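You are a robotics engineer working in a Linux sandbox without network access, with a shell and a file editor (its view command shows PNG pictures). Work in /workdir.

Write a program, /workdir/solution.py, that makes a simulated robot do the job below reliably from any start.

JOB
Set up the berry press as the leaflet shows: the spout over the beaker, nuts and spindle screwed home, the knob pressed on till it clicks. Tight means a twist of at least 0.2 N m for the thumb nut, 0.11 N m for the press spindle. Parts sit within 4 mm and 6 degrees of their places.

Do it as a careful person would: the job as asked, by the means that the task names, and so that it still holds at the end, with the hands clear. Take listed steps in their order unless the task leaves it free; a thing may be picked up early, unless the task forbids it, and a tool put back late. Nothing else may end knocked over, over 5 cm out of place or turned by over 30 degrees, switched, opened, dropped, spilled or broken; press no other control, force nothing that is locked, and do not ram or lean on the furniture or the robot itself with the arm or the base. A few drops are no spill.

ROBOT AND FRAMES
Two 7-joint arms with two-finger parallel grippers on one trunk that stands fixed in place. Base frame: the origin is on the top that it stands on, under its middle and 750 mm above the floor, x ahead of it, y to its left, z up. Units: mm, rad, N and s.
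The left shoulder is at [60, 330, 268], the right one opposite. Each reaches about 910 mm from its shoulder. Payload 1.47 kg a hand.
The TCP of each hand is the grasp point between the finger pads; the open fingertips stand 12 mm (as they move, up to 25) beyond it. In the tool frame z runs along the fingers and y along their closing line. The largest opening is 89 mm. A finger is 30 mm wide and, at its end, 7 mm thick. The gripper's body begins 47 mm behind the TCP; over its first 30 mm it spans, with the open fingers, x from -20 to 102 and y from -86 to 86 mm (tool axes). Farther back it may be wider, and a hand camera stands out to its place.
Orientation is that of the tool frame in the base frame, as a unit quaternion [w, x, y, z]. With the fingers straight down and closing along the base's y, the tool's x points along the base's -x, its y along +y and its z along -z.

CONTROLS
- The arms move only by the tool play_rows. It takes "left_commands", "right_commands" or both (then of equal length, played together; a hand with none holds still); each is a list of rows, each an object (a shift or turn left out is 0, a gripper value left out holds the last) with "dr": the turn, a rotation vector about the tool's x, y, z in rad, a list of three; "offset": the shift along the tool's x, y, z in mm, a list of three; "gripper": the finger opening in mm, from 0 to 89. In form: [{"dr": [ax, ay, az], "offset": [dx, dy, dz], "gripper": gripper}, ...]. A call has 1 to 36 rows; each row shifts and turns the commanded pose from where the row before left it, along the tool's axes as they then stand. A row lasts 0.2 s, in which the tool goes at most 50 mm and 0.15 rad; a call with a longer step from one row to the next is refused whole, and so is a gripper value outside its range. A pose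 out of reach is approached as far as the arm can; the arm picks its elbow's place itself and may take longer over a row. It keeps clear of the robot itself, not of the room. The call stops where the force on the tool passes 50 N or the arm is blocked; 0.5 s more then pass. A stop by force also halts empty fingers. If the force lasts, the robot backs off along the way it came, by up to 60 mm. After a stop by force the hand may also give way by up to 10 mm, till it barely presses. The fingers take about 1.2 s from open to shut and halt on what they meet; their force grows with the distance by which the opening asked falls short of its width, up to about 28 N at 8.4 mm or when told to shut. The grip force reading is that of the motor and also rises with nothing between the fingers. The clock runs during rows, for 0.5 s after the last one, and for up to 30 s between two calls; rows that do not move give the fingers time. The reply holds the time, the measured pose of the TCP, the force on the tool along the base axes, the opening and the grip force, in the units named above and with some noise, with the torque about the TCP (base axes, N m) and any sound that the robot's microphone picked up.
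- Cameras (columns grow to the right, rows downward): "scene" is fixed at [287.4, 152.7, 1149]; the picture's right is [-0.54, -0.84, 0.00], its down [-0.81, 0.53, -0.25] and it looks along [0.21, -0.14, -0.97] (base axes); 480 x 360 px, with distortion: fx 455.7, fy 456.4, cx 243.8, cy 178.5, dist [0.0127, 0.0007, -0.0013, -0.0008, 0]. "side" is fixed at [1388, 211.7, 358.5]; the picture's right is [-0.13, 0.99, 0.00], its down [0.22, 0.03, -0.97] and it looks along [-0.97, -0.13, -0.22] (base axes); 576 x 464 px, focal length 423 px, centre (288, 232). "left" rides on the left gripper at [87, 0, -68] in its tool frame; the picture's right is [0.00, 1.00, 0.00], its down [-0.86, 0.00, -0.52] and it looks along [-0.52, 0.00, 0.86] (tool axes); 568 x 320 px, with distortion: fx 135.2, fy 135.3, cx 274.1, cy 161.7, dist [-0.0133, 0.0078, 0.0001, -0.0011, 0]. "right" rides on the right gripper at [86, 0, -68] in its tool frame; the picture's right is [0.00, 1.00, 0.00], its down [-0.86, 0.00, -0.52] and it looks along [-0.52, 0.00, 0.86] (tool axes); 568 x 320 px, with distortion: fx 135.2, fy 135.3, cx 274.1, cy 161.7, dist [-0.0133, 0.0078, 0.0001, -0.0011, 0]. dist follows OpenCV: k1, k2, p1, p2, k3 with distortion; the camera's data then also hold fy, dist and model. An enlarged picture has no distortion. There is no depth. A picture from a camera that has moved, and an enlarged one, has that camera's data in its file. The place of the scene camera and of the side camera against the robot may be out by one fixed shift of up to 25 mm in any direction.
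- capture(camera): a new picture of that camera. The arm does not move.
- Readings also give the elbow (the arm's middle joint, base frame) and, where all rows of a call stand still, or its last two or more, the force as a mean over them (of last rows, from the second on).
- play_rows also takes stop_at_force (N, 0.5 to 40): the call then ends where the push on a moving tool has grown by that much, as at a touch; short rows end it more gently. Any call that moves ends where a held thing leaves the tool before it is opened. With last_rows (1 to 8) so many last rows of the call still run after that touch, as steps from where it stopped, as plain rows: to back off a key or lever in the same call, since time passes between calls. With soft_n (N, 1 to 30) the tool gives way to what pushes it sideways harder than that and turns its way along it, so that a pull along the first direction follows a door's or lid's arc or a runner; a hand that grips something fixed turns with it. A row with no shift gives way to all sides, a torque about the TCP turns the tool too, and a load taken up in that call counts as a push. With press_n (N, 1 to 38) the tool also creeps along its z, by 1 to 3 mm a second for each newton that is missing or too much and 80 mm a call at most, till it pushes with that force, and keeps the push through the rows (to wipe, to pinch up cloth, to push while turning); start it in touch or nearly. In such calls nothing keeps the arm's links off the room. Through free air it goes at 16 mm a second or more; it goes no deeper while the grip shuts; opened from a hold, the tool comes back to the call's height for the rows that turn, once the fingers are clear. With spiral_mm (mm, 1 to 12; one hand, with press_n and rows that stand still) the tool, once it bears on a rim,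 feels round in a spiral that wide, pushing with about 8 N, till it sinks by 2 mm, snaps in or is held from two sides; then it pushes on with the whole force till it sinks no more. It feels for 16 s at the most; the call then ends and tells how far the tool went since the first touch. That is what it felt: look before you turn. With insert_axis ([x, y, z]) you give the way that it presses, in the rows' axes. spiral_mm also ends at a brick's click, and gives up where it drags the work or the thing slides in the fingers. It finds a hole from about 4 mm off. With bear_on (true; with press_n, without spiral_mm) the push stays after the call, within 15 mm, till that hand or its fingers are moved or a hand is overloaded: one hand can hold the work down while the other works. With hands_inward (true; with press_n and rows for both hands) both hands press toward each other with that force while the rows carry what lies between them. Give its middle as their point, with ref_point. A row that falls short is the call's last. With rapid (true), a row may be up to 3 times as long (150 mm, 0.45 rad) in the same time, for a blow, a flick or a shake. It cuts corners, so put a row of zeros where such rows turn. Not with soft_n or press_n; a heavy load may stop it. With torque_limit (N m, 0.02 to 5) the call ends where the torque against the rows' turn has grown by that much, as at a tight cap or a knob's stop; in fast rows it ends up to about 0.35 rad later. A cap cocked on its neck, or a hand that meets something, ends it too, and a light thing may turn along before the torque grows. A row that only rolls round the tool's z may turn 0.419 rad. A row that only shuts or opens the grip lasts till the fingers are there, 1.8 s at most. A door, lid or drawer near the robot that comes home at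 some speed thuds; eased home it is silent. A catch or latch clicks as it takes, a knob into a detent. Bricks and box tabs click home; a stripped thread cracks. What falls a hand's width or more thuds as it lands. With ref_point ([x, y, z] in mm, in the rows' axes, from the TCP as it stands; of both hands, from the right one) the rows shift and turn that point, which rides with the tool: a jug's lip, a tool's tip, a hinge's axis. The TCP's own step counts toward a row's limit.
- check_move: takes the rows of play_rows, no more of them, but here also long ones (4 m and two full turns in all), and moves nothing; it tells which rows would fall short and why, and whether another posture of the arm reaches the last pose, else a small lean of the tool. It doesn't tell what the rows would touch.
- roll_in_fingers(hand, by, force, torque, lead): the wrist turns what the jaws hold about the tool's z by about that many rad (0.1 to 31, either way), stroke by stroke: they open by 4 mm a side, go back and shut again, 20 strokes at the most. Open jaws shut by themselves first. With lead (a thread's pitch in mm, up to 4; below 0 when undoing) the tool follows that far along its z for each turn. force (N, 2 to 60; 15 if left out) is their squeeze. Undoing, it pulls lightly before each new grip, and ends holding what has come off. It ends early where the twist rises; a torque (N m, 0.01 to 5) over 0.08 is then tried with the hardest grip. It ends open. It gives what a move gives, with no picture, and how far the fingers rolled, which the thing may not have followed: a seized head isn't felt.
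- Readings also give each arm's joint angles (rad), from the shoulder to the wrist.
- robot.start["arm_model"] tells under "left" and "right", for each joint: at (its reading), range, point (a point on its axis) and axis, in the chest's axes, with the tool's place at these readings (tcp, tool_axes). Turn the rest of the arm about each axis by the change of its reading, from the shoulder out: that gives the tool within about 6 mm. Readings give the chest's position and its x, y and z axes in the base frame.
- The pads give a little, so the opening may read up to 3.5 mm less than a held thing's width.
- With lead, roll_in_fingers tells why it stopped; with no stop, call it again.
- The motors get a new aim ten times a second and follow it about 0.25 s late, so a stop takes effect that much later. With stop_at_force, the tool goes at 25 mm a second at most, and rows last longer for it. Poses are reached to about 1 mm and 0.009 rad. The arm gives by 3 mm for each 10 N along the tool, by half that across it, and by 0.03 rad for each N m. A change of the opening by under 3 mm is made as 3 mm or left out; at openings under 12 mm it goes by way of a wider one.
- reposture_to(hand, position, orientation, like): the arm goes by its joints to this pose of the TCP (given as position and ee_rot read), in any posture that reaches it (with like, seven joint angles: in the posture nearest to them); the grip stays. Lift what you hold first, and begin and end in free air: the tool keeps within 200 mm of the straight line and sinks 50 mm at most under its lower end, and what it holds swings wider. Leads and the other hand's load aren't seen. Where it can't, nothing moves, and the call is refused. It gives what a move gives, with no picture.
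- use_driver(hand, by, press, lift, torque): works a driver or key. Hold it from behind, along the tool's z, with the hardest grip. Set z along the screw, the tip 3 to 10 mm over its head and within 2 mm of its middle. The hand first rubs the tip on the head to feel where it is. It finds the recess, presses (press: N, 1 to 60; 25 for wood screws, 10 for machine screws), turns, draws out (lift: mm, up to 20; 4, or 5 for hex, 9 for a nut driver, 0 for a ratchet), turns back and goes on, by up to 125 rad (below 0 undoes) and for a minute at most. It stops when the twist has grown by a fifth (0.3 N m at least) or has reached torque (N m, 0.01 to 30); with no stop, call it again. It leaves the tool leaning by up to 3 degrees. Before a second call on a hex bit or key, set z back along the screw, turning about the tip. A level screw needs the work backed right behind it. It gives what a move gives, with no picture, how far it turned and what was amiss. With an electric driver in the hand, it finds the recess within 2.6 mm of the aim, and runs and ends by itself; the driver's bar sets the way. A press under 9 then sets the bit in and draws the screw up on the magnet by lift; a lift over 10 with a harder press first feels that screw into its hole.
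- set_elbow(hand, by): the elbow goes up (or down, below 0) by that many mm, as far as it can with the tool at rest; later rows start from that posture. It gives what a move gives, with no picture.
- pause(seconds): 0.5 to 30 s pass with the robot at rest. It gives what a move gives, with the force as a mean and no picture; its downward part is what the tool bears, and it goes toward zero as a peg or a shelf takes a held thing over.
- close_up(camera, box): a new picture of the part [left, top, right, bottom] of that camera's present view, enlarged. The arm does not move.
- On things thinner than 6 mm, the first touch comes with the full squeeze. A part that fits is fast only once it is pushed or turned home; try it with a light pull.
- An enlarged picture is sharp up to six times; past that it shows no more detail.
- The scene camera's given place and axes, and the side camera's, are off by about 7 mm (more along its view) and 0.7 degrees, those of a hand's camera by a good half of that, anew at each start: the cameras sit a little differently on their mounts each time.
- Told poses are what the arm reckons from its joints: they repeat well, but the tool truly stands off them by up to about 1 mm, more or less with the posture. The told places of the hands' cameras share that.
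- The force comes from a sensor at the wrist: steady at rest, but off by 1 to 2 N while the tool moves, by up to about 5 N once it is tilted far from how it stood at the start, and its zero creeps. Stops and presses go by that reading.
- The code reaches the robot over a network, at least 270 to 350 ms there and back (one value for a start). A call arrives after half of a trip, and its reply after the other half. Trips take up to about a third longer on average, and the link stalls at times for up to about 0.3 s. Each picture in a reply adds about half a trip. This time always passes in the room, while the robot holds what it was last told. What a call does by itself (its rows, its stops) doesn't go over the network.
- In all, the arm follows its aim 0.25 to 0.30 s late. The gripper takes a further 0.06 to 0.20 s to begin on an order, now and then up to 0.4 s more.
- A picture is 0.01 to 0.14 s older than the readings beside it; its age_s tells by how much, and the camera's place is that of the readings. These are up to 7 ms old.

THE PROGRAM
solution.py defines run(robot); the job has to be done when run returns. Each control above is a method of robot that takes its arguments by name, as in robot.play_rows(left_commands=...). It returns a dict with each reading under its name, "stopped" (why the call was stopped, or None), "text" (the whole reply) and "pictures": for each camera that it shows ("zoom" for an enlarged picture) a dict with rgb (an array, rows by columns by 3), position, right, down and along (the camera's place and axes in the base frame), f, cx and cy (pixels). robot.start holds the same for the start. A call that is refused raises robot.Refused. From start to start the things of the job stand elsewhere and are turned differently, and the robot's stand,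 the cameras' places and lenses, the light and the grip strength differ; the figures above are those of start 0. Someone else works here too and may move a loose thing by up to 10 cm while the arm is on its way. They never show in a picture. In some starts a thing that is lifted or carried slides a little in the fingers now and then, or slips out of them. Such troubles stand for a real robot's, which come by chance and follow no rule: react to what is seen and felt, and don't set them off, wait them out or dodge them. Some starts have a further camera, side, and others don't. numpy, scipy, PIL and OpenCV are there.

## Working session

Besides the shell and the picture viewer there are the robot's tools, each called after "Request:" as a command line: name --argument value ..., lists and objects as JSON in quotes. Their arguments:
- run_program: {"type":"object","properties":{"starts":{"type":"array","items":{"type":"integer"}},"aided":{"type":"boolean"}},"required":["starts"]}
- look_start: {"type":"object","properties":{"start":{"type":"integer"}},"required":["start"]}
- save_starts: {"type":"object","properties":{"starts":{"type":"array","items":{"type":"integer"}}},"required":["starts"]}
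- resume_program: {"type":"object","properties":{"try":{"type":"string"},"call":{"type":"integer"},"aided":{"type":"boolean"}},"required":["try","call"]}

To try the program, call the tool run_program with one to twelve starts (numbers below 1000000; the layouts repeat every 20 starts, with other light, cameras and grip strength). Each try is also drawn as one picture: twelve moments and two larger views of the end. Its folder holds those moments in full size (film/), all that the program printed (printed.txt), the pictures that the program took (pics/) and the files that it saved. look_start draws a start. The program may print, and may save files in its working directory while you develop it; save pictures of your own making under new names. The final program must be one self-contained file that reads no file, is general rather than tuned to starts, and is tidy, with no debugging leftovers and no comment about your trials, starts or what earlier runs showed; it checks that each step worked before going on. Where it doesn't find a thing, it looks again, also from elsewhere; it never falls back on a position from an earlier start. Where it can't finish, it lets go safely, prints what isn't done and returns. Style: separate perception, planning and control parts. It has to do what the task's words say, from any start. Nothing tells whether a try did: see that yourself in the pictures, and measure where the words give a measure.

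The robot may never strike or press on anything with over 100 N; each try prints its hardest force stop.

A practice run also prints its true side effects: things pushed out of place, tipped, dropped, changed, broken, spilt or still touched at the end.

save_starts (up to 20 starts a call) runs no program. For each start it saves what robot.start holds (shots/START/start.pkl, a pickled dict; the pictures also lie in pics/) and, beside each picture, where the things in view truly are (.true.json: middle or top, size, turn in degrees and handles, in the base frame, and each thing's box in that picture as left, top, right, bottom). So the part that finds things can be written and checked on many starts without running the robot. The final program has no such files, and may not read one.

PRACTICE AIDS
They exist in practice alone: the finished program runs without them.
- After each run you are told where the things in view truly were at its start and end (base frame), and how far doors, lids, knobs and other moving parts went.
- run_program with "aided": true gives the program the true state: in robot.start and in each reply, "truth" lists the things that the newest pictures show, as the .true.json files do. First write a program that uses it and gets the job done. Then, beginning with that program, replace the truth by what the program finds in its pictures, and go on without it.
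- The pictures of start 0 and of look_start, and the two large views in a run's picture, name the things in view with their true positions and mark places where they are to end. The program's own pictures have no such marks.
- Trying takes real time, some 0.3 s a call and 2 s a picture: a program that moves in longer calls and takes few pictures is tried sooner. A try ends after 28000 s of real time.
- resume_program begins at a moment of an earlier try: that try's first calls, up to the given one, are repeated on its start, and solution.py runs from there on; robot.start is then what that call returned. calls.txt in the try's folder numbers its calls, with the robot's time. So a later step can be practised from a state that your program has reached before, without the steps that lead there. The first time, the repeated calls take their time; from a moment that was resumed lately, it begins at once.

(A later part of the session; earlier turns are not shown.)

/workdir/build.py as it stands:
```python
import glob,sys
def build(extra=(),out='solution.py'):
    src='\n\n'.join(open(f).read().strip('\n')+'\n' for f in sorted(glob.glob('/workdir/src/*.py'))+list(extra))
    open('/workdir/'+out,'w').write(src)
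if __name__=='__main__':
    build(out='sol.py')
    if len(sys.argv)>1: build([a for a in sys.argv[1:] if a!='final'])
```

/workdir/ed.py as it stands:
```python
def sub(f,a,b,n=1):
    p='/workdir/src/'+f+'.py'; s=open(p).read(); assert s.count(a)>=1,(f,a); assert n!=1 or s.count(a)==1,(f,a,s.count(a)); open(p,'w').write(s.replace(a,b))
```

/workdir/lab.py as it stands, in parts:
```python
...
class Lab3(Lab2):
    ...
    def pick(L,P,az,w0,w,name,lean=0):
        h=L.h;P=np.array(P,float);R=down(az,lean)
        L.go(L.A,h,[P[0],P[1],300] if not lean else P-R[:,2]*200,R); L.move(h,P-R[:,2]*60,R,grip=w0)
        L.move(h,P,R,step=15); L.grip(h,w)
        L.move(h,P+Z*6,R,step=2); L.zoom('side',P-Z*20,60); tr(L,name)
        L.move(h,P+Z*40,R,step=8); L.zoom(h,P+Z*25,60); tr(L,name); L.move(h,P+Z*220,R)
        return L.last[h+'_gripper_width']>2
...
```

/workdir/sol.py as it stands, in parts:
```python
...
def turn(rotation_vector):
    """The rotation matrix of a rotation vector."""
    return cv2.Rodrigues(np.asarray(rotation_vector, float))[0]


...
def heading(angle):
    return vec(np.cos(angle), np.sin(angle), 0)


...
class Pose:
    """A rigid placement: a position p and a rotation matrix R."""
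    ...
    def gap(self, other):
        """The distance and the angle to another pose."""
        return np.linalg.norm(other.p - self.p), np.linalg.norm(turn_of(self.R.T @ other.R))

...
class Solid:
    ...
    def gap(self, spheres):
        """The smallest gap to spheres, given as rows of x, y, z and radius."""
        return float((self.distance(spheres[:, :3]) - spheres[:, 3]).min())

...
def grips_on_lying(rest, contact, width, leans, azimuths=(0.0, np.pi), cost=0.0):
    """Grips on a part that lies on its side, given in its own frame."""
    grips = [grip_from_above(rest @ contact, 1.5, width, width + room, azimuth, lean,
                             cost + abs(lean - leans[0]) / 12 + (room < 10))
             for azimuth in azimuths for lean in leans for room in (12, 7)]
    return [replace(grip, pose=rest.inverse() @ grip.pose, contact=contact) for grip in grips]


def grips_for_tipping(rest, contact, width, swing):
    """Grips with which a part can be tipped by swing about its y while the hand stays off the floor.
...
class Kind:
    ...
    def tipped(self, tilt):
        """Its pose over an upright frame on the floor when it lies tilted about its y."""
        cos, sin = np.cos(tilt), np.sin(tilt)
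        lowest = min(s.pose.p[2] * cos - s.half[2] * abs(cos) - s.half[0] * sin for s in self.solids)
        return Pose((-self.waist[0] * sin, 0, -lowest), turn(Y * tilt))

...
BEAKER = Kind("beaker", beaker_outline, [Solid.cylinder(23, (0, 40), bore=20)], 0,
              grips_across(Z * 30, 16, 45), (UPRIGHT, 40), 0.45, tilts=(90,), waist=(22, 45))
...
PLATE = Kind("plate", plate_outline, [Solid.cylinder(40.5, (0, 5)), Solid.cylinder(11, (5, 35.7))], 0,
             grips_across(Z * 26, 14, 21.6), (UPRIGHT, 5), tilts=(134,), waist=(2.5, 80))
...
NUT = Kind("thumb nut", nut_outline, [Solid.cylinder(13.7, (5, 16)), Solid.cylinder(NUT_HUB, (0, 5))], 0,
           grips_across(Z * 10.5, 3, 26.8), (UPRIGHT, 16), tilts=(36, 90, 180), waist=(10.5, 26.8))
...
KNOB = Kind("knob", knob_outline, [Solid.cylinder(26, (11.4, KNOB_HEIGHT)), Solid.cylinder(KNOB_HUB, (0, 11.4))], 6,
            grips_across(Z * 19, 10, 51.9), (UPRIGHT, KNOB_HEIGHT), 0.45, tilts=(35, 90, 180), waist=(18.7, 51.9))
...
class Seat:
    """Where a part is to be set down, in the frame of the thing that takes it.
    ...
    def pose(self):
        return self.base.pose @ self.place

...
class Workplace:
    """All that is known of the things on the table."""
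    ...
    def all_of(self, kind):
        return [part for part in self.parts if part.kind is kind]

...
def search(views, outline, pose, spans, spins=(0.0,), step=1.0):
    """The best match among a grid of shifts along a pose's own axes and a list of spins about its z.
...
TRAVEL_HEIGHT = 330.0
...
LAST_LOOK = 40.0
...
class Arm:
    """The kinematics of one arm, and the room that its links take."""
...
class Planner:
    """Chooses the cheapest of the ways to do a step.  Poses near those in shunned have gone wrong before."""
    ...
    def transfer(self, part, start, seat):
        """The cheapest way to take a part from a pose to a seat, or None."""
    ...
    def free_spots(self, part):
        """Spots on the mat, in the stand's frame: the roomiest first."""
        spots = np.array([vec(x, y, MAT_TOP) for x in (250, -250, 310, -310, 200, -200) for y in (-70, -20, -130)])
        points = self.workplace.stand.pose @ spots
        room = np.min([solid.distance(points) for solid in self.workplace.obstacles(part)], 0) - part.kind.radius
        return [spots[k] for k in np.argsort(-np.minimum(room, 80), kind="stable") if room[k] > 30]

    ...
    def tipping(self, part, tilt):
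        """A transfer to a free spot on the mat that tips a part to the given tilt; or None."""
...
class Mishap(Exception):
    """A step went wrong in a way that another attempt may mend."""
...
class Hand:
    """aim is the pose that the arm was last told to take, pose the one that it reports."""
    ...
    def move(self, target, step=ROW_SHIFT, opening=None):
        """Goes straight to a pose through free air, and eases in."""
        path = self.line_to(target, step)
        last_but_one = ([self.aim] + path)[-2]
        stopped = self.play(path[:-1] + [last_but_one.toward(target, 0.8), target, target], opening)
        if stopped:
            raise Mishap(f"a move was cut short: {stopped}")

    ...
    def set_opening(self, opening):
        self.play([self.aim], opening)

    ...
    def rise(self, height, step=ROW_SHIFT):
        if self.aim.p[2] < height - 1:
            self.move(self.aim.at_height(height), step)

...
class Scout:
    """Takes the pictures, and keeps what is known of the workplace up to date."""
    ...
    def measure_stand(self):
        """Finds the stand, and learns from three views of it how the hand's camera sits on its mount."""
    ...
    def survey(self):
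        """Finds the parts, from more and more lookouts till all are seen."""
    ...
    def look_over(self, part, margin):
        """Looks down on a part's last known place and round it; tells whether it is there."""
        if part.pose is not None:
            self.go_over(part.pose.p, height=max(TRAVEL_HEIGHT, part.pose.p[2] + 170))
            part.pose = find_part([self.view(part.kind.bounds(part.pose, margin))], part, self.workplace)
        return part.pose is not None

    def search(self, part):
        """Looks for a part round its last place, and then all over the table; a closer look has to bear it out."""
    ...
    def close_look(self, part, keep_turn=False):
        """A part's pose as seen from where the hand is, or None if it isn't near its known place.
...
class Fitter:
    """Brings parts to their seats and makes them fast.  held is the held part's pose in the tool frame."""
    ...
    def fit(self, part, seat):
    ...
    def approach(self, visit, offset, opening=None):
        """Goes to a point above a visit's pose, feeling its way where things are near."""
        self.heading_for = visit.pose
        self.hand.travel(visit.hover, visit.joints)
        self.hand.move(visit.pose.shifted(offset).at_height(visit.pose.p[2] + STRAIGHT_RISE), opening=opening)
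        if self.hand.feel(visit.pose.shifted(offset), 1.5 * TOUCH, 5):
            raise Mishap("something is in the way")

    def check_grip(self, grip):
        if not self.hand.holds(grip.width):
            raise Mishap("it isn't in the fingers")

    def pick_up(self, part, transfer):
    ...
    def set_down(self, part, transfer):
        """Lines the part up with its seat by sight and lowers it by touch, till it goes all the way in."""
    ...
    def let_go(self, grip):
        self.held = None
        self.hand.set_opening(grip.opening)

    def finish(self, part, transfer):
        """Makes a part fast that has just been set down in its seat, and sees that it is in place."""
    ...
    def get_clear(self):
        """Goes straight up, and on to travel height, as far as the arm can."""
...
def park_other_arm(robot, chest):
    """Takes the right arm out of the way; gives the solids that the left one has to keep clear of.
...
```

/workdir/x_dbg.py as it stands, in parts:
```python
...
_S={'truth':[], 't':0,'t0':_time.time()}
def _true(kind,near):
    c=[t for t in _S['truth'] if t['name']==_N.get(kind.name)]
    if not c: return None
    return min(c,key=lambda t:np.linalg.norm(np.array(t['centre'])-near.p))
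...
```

View /workdir/tmp/a.png

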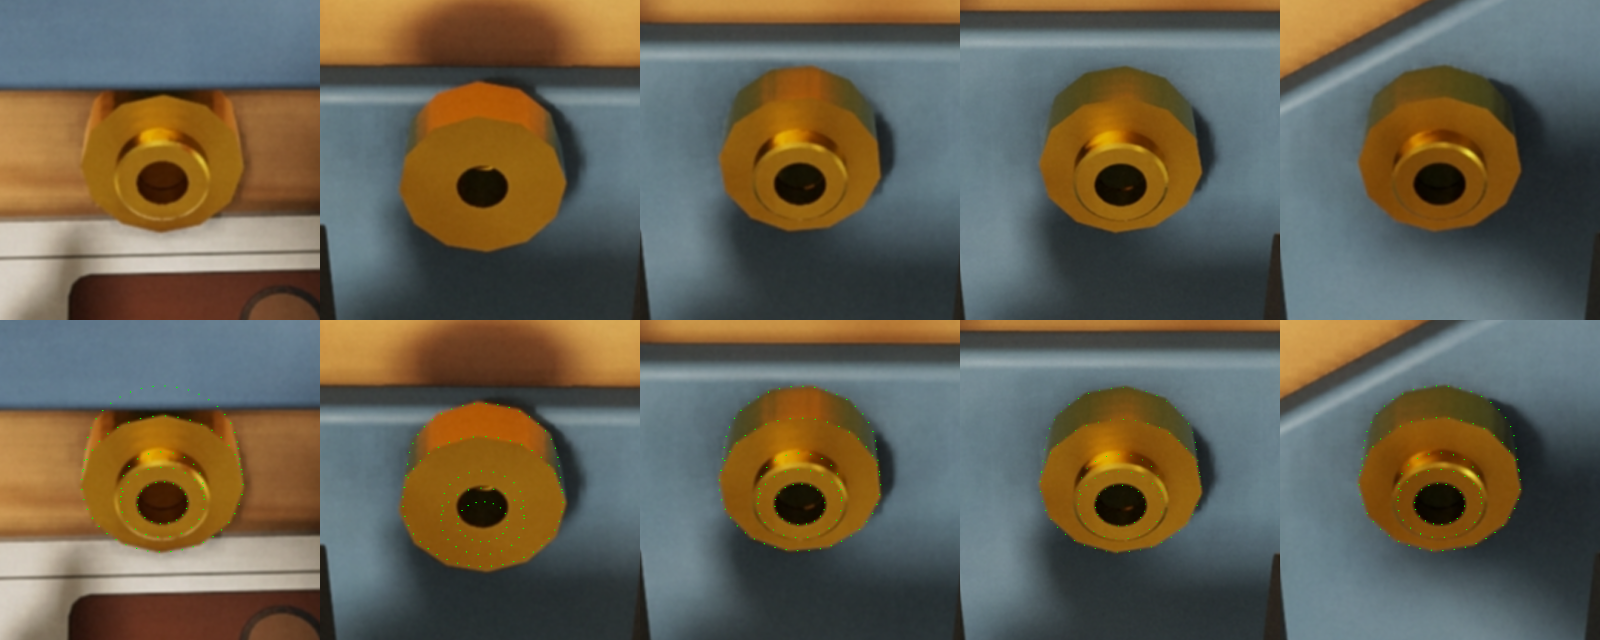

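```bash
cd /workdir && python3 - <<'EOF'
from ed import sub
sub('15_shapes','= 14.0, 7.0, 10.0, 26.0','= 14.0, 7.7, 10.0, 26.0')
sub('30_plan','''        rest, (height, width) = kind.tipped(part.pose.tilt), kind.waist
        grips = grips_for_tipping(rest, Z * height, width, part.pose.tilt - tilt)
''','''        rest, (height, width), swing = kind.tipped(part.pose.tilt), kind.waist, part.pose.tilt - tilt
        if abs(swing) > 0.1:
            grips = grips_for_tipping(rest, Z * height, width, swing)
        else:
            grips = grips_on_lying(rest, Z * height, width, (0, 15, -15, 30, -30))
''')
sub('30_plan','''        """Straight to the seat, unless the part has fallen over or a stopover on the mat is much easier."""
        if part.kind.tilts and part.pose.tilt > 0.3:
            return self.tipping(part, max(part.pose.tilt - np.pi / 2, 0))
''','''        """Straight to the seat, unless a stopover on the mat is much easier.

        A part that has fallen over is first tipped back, a quarter turn at a time, or taken to where there is room to.
        """
        if part.kind.tilts and part.pose.tilt > 0.3:
            return self.tipping(part, max(part.pose.tilt - np.pi / 2, 0)) or self.tipping(part, part.pose.tilt)
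''')
sub('60_job','ROUNDS_PER_PART = 12','ROUNDS_PER_PART = 16')
sub('60_job','''                self.pick_up(part, transfer)
                self.set_down(part, transfer)
                if transfer.seat is seat:
                    self.finish(part, transfer)
                    part.fitted = True
                    return
                self.let_go(transfer.grip)
                self.get_clear()
                lost = not transfer.seat.entry
''','''                if self.pick_up(part, transfer):
                    self.set_down(part, transfer)
                    if transfer.seat is seat:
                        self.finish(part, transfer)
                        part.fitted = True
                        return
                    self.let_go(transfer.grip)
                    lost = not transfer.seat.entry
                self.get_clear()
''')
sub('60_job','''    def pick_up(self, part, transfer):
        hand, grip = self.hand, transfer.grip
        self.approach(transfer.pick, Z * LAST_LOOK, grip.opening)
        seen = self.scout.close_look(part)
        if seen is None or seen.gap(part.pose)[1] > np.pi / 2:
            part.pose = seen or part.pose
            raise Mishap("it isn't as it was")
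''','''    def pick_up(self, part, transfer):
        """Takes a part up to travel height and tells so, unless a last look has it lying the other way round."""
        hand, grip = self.hand, transfer.grip
        self.approach(transfer.pick, Z * LAST_LOOK, grip.opening)
        seen = self.scout.close_look(part)
        if seen is None:
            raise Mishap("it isn't where it was")
        if seen.gap(part.pose)[1] > np.pi / 2:
            part.pose = seen
            return False
''')
sub('60_job','''        hand.move(transfer.pick.hover, 25)
        self.check_grip(grip)
''','''        hand.move(transfer.pick.hover, 25)
        self.check_grip(grip)
        return True
''')
sub('60_job','''        slack = max(seat.entry / 2, 2.5) if seat.entry else 10

        def caught(least=min(slack, 3)):
''','''        slack = 2 if seat.thread else max(seat.entry / 2, 2.5) if seat.entry else 10

        def caught(least=1 if seat.thread else min(slack, 3)):
''')
sub('60_job','''        return -(slack if seat.thread else 7.5) < hand.pose.p[2] - tool.p[2] < slack
''','''        return -(3 if seat.thread else 7.5) < hand.pose.p[2] - tool.p[2] < slack
''')
EOF
cat > x_quiet.py <<'EOF'
import builtins
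def print(*a,**k):
    with open('log.txt','a') as f: builtins.print(*a,file=f,**k)
EOF
cat > x_exp.py <<'EOF'
def run(robot):
    chest = Pose(robot.start["chest position"], np.array(robot.start["chest axes"], float).T)
    W, hand = Workplace(), Hand(robot, "left")
    P = Planner(Arm(robot.start["arm_model"]["left"], chest), W); S = Scout(hand, P); F = Fitter(hand, P, S)
    W.robot_solids = park_other_arm(robot, chest); hand.rise(TRAVEL_HEIGHT); S.measure_stand(); S.survey()
    rng=np.random.default_rng(int(robot.start['pictures']['scene']['f']*100))
    for part in [W.all_of(NUT)[0],W.all_of(KNOB)[0],W.all_of(BEAKER)[0],W.all_of(NUT)[1],W.all_of(PLATE)[0]]:
        try:
            spot=P.free_spots(part)[0]; seat=Seat(W.stand,Pose(spot),0,part.kind.grips)
            tr=P.transfer(part,part.pose,seat)
            F.pick_up(part,tr); F.approach(tr.place,Z*130)
            a=rng.uniform(0,2*np.pi); ang=rng.uniform(.3,.7)
            hand.move(Pose(hand.aim.p,turn(heading(a)*ang)@hand.aim.R)); F.let_go(tr.grip); hand.set_opening(min(89,tr.grip.opening+20)); F.get_clear()
            part.pose=seat.pose; t0=_S['t']; S.search(part)
            fell=_true(part.kind,part.pose); print('FELL',fell)
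            tr=None
            seat=Seat(W.stand,Pose(P.free_spots(part)[1]),0,part.kind.grips)
            F.fit(part,seat); part.fitted=False; S.look_over(part,30); e=_true(part.kind,part.pose)
            builtins.print(part.kind.name,'fell',fell['centre'],fell['tilt'],'end tilt',e['tilt'],round(_S['t']-t0))
        except (Mishap,Failure) as e:
            builtins.print(part.kind.name,'FAILED',e,_S['t']); F.held=None; hand.set_opening(60); F.get_clear()
EOF
python3 build.py x_dbg.py x_quiet.py x_exp.py
```

```text
(no output)
```

Request:
run_program --starts '[20,22,24,26,29,30]' --aided true

```text
start 20: the program ran to its end; ended at 1140 s after 400 calls; force stops 0; side effects: none; picture: runs/032_start20/film.png
truly, at the start (base frame, mm): juice beaker middle [366.0, -248.0, 32.0], turned -33.0 degrees; juice pan middle [245.0, -53.0, 24.0], turned -135.0 degrees; currant basket middle [479.0, -131.0, 42.0], turned -125.0 degrees; pressing plate middle [686.0, 177.0, 30.0], turned -23.0 degrees; cross beam middle [549.0, 286.0, 19.0], turned 126.0 degrees; thumb nut middle [602.0, 98.0, 20.0], turned 153.0 degrees; thumb nut middle [701.0, 295.0, 20.0], turned 25.0 degrees; press spindle middle [561.0, 8.0, 22.0], turned 91.0 degrees; star knob middle [590.0, -52.0, 25.0], turned -42.0 degrees; press stand middle [414.0, 53.0, 101.0], turned 45.0 degrees; press leaflet middle [226.0, 242.0, 133.0], turned 46.0 degrees; press work board middle [435.0, 32.0, 17.0], turned 45.0 degrees
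truly, at the end (base frame, mm): juice beaker middle [309.0, -202.0, 32.0], turned -25.0 degrees; juice pan middle [245.0, -53.0, 24.0], turned -135.0 degrees; currant basket middle [479.0, -131.0, 42.0], turned -125.0 degrees; pressing plate middle [686.0, 176.0, 30.0], turned -21.0 degrees; cross beam middle [549.0, 286.0, 19.0], turned 126.0 degrees; thumb nut middle [348.0, -164.0, 25.0], turned 45.0 degrees; thumb nut middle [270.0, -242.0, 20.0], turned -7.0 degrees; press spindle middle [561.0, 8.0, 22.0], turned 91.0 degrees; star knob middle [233.0, -154.0, 25.0], turned -142.0 degrees; press stand middle [414.0, 53.0, 101.0], turned 45.0 degrees; press work board middle [435.0, 32.0, 17.0], turned 45.0 degrees
truly, parts that move: spinner lid turns from 0 (shut) to 100 (open) degrees: -0 at the start, -0 to -0 on the way, -0 at the end; spinner basket turns from 0 (shut) to 360 (open) degrees: -0 at the start, -0 to -0 on the way, -0 at the end; coffee mill crank turns from 0 (shut) to 360 (open) degrees: -0 at the start, -0 to -0 on the way, -0 at the end
thumb nut FAILED a move was cut short: stopped in row 6 (left hand): the held thing left the tool; the commanded pose is now the measured one 88.7
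knob FAILED knob: no grip on it is within reach 799.3
beaker fell [273.0, -233.0, 32.0] 0 end tilt 0 56
thumb nut fell [180.0, -232.0, 25.0] 90 end tilt 0 173
plate FAILED a move was cut short: stopped in row 7 (left hand): the held thing left the tool; the commanded pose is now the measured one 1133.2

start 22: the program crashed; ended at 1418 s after 535 calls; force stops 0; side effects: bp nut0 was dropped, not set down; bp plate was dropped, not set down; bp nut1 was dropped, not set down; picture: runs/032_start22/film.png
truly, at the start (base frame, mm): juice beaker middle [327.0, -189.0, 32.0], turned 127.0 degrees; juice pan middle [125.0, -103.0, 24.0], turned -48.0 degrees; currant basket middle [247.0, -319.0, 42.0], turned 57.0 degrees; pressing plate middle [733.0, 187.0, 30.0], turned -47.0 degrees; cross beam middle [590.0, 272.0, 19.0], turned 135.0 degrees; thumb nut middle [680.0, 262.0, 20.0], turned 164.0 degrees; thumb nut middle [496.0, 276.0, 20.0], turned -15.0 degrees; press spindle middle [655.0, 20.0, 22.0], turned -16.0 degrees; star knob middle [645.0, 331.0, 25.0], turned -90.0 degrees; press leaflet middle [245.0, 264.0, 133.0], turned 46.0 degrees; press stand middle [414.0, 53.0, 101.0], turned 45.0 degrees; press work board middle [435.0, 32.0, 17.0], turned 45.0 degrees; spinner lid middle [503.0, 649.0, 156.0], turned to -0.0 degrees (shut 0.0, open 100.0)
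truly, at the end (base frame, mm): juice beaker middle [346.0, -162.0, 32.0], turned 126.0 degrees; juice pan middle [125.0, -103.0, 24.0], turned -48.0 degrees; currant basket middle [247.0, -319.0, 42.0], turned 57.0 degrees; pressing plate middle [212.0, -208.0, 30.0], turned -123.0 degrees; cross beam middle [590.0, 272.0, 19.0], turned 135.0 degrees; thumb nut middle [553.0, 199.0, 20.0], turned -55.0 degrees; thumb nut middle [267.0, -83.0, 20.0], turned -158.0 degrees; press spindle middle [655.0, 20.0, 22.0], turned -16.0 degrees; star knob middle [632.0, 127.0, 29.0], turned 152.0 degrees; press stand middle [414.0, 53.0, 101.0], turned 45.0 degrees
truly, parts that move: spinner lid turns from 0 (shut) to 100 (open) degrees: -0 at the start, -0 to -0 on the way, -0 at the end; spinner basket turns from 0 (shut) to 360 (open) degrees: -0 at the start, -0 to -0 on the way, -0 at the end; coffee mill crank turns from 0 (shut) to 360 (open) degrees: -0 at the start, -0 to -0 on the way, -0 at the end
thumb nut fell [250.0, -171.0, 20.0] 180 end tilt 0 308
knob FAILED knob: it isn't where it was 1166.6
beaker fell [305.0, -198.0, 32.0] 0 end tilt 0 56
thumb nut fell [226.0, -182.0, 20.0] 0 end tilt 0 60
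Traceback (most recent call last):
  File "solution.py", line 2107, in run
    seat=Seat(W.stand,Pose(P.free_spots(part)[1]),0,part.kind.grips)
                           ~~~~~~~~~~~~~~~~~~^^^
IndexError: list index out of range

start 24: the program crashed; ended at 562 s after 236 calls; force stops 0; side effects: none; picture: runs/032_start24/film.png
truly, at the start (base frame, mm): juice beaker middle [355.0, -216.0, 32.0], turned 55.0 degrees; juice pan middle [119.0, -124.0, 24.0], turned -144.0 degrees; currant basket middle [253.0, -30.0, 42.0], turned -39.0 degrees; pressing plate middle [552.0, 180.0, 30.0], turned 94.0 degrees; cross beam middle [583.0, 293.0, 19.0], turned 130.0 degrees; thumb nut middle [481.0, -96.0, 20.0], turned 148.0 degrees; thumb nut middle [708.0, 285.0, 20.0], turned 26.0 degrees; press spindle middle [603.0, 109.0, 22.0], turned 90.0 degrees; star knob middle [636.0, 355.0, 25.0], turned 163.0 degrees; press leaflet middle [249.0, 267.0, 133.0], turned 46.0 degrees; press stand middle [414.0, 53.0, 101.0], turned 45.0 degrees; press work board middle [435.0, 32.0, 17.0], turned 45.0 degrees; spinner lid middle [503.0, 649.0, 156.0], turned to -0.0 degrees (shut 0.0, open 100.0); spinner basket middle [499.0, 654.0, 80.0], turned to -0.0 degrees (shut 0.0, open 360.0)
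truly, at the end (base frame, mm): juice beaker middle [270.0, -158.0, 32.0], turned 18.0 degrees; juice pan middle [119.0, -124.0, 24.0], turned -144.0 degrees; currant basket middle [253.0, -30.0, 42.0], turned -39.0 degrees; pressing plate middle [552.0, 180.0, 30.0], turned 94.0 degrees; cross beam middle [583.0, 293.0, 19.0], turned 130.0 degrees; thumb nut middle [356.0, -235.0, 25.0], turned -54.0 degrees; thumb nut middle [269.0, -240.0, 20.0], turned 73.0 degrees; press spindle middle [603.0, 109.0, 22.0], turned 90.0 degrees; star knob middle [683.0, 272.0, 25.0], turned 163.0 degrees; press stand middle [414.0, 53.0, 101.0], turned 45.0 degrees; press work board middle [435.0, 32.0, 17.0], turned 45.0 degrees
truly, parts that move: spinner lid turns from 0 (shut) to 100 (open) degrees: -0 at the start, -0 to -0 on the way, -0 at the end; spinner basket turns from 0 (shut) to 360 (open) degrees: -0 at the start, -0 to -0 on the way, -0 at the end; coffee mill crank turns from 0 (shut) to 360 (open) degrees: -0 at the start, -0 to -0 on the way, -0 at the end
thumb nut fell [294.0, -114.0, 25.0] 90 end tilt 0 169
knob FAILED it isn't where it was 292.4
beaker fell [363.0, -183.0, 32.0] 0 end tilt 0 192
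thumb nut FAILED a move was cut short: stopped (left hand): the held thing left the tool; the commanded pose is now the measured one 557.2
Traceback (most recent call last):
  File "solution.py", line 2099, in run
    spot=P.free_spots(part)[0]; seat=Seat(W.stand,Pose(spot),0,part.kind.grips)
         ~~~~~~~~~~~~~~~~~~^^^
IndexError: list index out of range

start 26: the program crashed; ended at 120 s after 40 calls; force stops 0; side effects: none; picture: runs/032_start26/film.png
truly, at the start (base frame, mm): juice beaker middle [313.0, -187.0, 32.0], turned -168.0 degrees; juice pan middle [233.0, -71.0, 24.0], turned 45.0 degrees; currant basket middle [152.0, -203.0, 42.0], turned -36.0 degrees; pressing plate middle [764.0, 138.0, 30.0], turned -76.0 degrees; cross beam middle [620.0, 289.0, 19.0], turned 82.0 degrees; thumb nut middle [439.0, -118.0, 20.0], turned -118.0 degrees; thumb nut middle [698.0, 62.0, 20.0], turned 123.0 degrees; press spindle middle [629.0, 138.0, 22.0], turned 141.0 degrees; star knob middle [534.0, 179.0, 25.0], turned -63.0 degrees; press leaflet middle [226.0, 242.0, 133.0], turned 46.0 degrees; press stand middle [414.0, 53.0, 101.0], turned 45.0 degrees; press work board middle [435.0, 32.0, 17.0], turned 45.0 degrees
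truly, at the end (base frame, mm): juice beaker middle [313.0, -187.0, 32.0], turned -168.0 degrees; juice pan middle [233.0, -71.0, 24.0], turned 45.0 degrees; currant basket middle [152.0, -203.0, 42.0], turned -36.0 degrees; pressing plate middle [764.0, 138.0, 30.0], turned -76.0 degrees; cross beam middle [620.0, 289.0, 19.0], turned 82.0 degrees; thumb nut middle [253.0, -246.0, 20.0], turned 132.0 degrees; thumb nut middle [698.0, 62.0, 20.0], turned 123.0 degrees; press spindle middle [629.0, 138.0, 22.0], turned 141.0 degrees; star knob middle [534.0, 179.0, 25.0], turned -63.0 degrees; press stand middle [414.0, 53.0, 101.0], turned 45.0 degrees
Traceback (most recent call last):
  File "solution.py", line 2107, in run
    seat=Seat(W.stand,Pose(P.free_spots(part)[1]),0,part.kind.grips)
                           ~~~~~~~~~~~~~~~~~~^^^
IndexError: list index out of range

start 29: the program crashed; ended at 1014 s after 389 calls; force stops 0; side effects: none; picture: runs/032_start29/film.png
truly, at the start (base frame, mm): juice beaker middle [177.0, -190.0, 32.0], turned -138.0 degrees; juice pan middle [233.0, -71.0, 24.0], turned 45.0 degrees; currant basket middle [226.0, -293.0, 42.0], turned 149.0 degrees; pressing plate middle [715.0, 293.0, 30.0], turned 92.0 degrees; cross beam middle [590.0, 272.0, 19.0], turned 135.0 degrees; thumb nut middle [718.0, 82.0, 20.0], turned -81.0 degrees; thumb nut middle [529.0, 236.0, 20.0], turned -94.0 degrees; press spindle middle [602.0, -29.0, 22.0], turned -47.0 degrees; star knob middle [614.0, 363.0, 25.0], turned 88.0 degrees; press leaflet middle [226.0, 242.0, 133.0], turned 46.0 degrees; press stand middle [414.0, 53.0, 101.0], turned 45.0 degrees; press work board middle [435.0, 32.0, 17.0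], turned 45.0 degrees; spinner lid middle [503.0, 649.0, 156.0], turned to -0.0 degrees (shut 0.0, open 100.0); spinner basket middle [499.0, 654.0, 80.0], turned to -0.0 degrees (shut 0.0, open 360.0)
truly, at the end (base frame, mm): juice beaker middle [587.0, 162.0, 32.0], turned -102.0 degrees; juice pan middle [233.0, -71.0, 24.0], turned 45.0 degrees; currant basket middle [226.0, -293.0, 42.0], turned 149.0 degrees; pressing plate middle [715.0, 293.0, 30.0], turned 92.0 degrees; cross beam middle [590.0, 272.0, 19.0], turned 135.0 degrees; thumb nut middle [228.0, -192.0, 25.0], turned 1.0 degrees; thumb nut middle [189.0, -162.0, 20.0], turned 169.0 degrees; press spindle middle [602.0, -29.0, 22.0], turned -47.0 degrees; star knob middle [309.0, -196.0, 25.0], turned 36.0 degrees; press stand middle [414.0, 53.0, 101.0], turned 45.0 degrees; press work board middle [435.0, 32.0, 17.0], turned 45.0 degrees; press leaflet middle [226.0, 242.0, 133.0], turned 46.0 degrees
truly, parts that move: spinner lid turns from 0 (shut) to 100 (open) degrees: -0 at the start, -0 to -0 on the way, -0 at the end; spinner basket turns from 0 (shut) to 360 (open) degrees: -0 at the start, -0 to -0 on the way, -0 at the end; spinner crank turns from 0 (shut) to 360 (open) degrees: -0 at the start, -0 to -0 on the way, -0 at the end; coffee mill crank turns from 0 (shut) to 360 (open) degrees: -0 at the start, -0 to -0 on the way, -0 at the end
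thumb nut FAILED it isn't where it was 80.7
knob fell [598.0, 140.0, 29.0] 39 end tilt 0 606
beaker fell [629.0, 113.0, 32.0] 0 end tilt 0 57
thumb nut fell [242.0, -155.0, 20.0] 180 end tilt 0 135
Traceback (most recent call last):
  File "solution.py", line 2099, in run
    spot=P.free_spots(part)[0]; seat=Seat(W.stand,Pose(spot),0,part.kind.grips)
         ~~~~~~~~~~~~~~~~~~^^^
IndexError: list index out of range

start 30: the program ran to its end; ended at 3260 s after 1206 calls; force stops 0; side effects: bp nut1 was dropped, not set down; bp nut0 was dropped, not set down; bp plate was dropped, not set down; picture: runs/032_start30/film.png
truly, at the start (base frame, mm): juice beaker middle [148.0, -185.0, 32.0], turned 3.0 degrees; juice pan middle [233.0, -71.0, 24.0], turned 45.0 degrees; currant basket middle [235.0, -320.0, 42.0], turned -101.0 degrees; pressing plate middle [776.0, 176.0, 30.0], turned -114.0 degrees; cross beam middle [635.0, 327.0, 19.0], turned 11.0 degrees; thumb nut middle [584.0, 132.0, 20.0], turned -60.0 degrees; thumb nut middle [547.0, 220.0, 20.0], turned -105.0 degrees; press spindle middle [691.0, 114.0, 22.0], turned -83.0 degrees; star knob middle [561.0, -60.0, 25.0], turned 121.0 degrees; press leaflet middle [240.0, 256.0, 133.0], turned 46.0 degrees; press stand middle [414.0, 53.0, 101.0], turned 45.0 degrees; press work board middle [435.0, 32.0, 17.0], turned 45.0 degrees
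truly, at the end (base frame, mm): juice beaker middle [211.0, -192.0, 32.0], turned 0.0 degrees; juice pan middle [233.0, -71.0, 24.0], turned 45.0 degrees; currant basket middle [235.0, -320.0, 42.0], turned -101.0 degrees; pressing plate middle [557.0, 222.0, 32.0], turned -86.0 degrees; cross beam middle [579.0, 312.0, 19.0], turned 6.0 degrees; thumb nut middle [569.0, 278.0, 20.0], turned -46.0 degrees; thumb nut middle [346.0, -163.0, 20.0], turned -128.0 degrees; press spindle middle [692.0, 114.0, 22.0], turned -83.0 degrees; star knob middle [754.0, 196.0, 25.0], turned -97.0 degrees; spinner lid middle [503.0, 649.0, 156.0], turned to -0.0 degrees (shut 0.0, open 100.0); spinner basket middle [499.0, 654.0, 80.0], turned to -0.0 degrees (shut 0.0, open 360.0); salad spinner middle [500.0, 667.0, 79.0], turned 45.0 degrees
truly, parts that move: spinner lid turns from 0 (shut) to 100 (open) degrees: -0 at the start, -0 to -0 on the way, -0 at the end; spinner basket turns from 0 (shut) to 360 (open) degrees: -0 at the start, -0 to -0 on the way, -0 at the end; coffee mill crank turns from 0 (shut) to 360 (open) degrees: -0 at the start, -0 to -0 on the way, -0 at the end
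thumb nut fell [316.0, -194.0, 20.0] 0 end tilt 0 57
knob FAILED knob: no grip on it is within reach 1076.7
beaker FAILED beaker: something is in the way 2208.0
thumb nut FAILED thumb nut: no grip on it is within reach 2907.4
plate FAILED the plate is nowhere to be seen 3223.9
```

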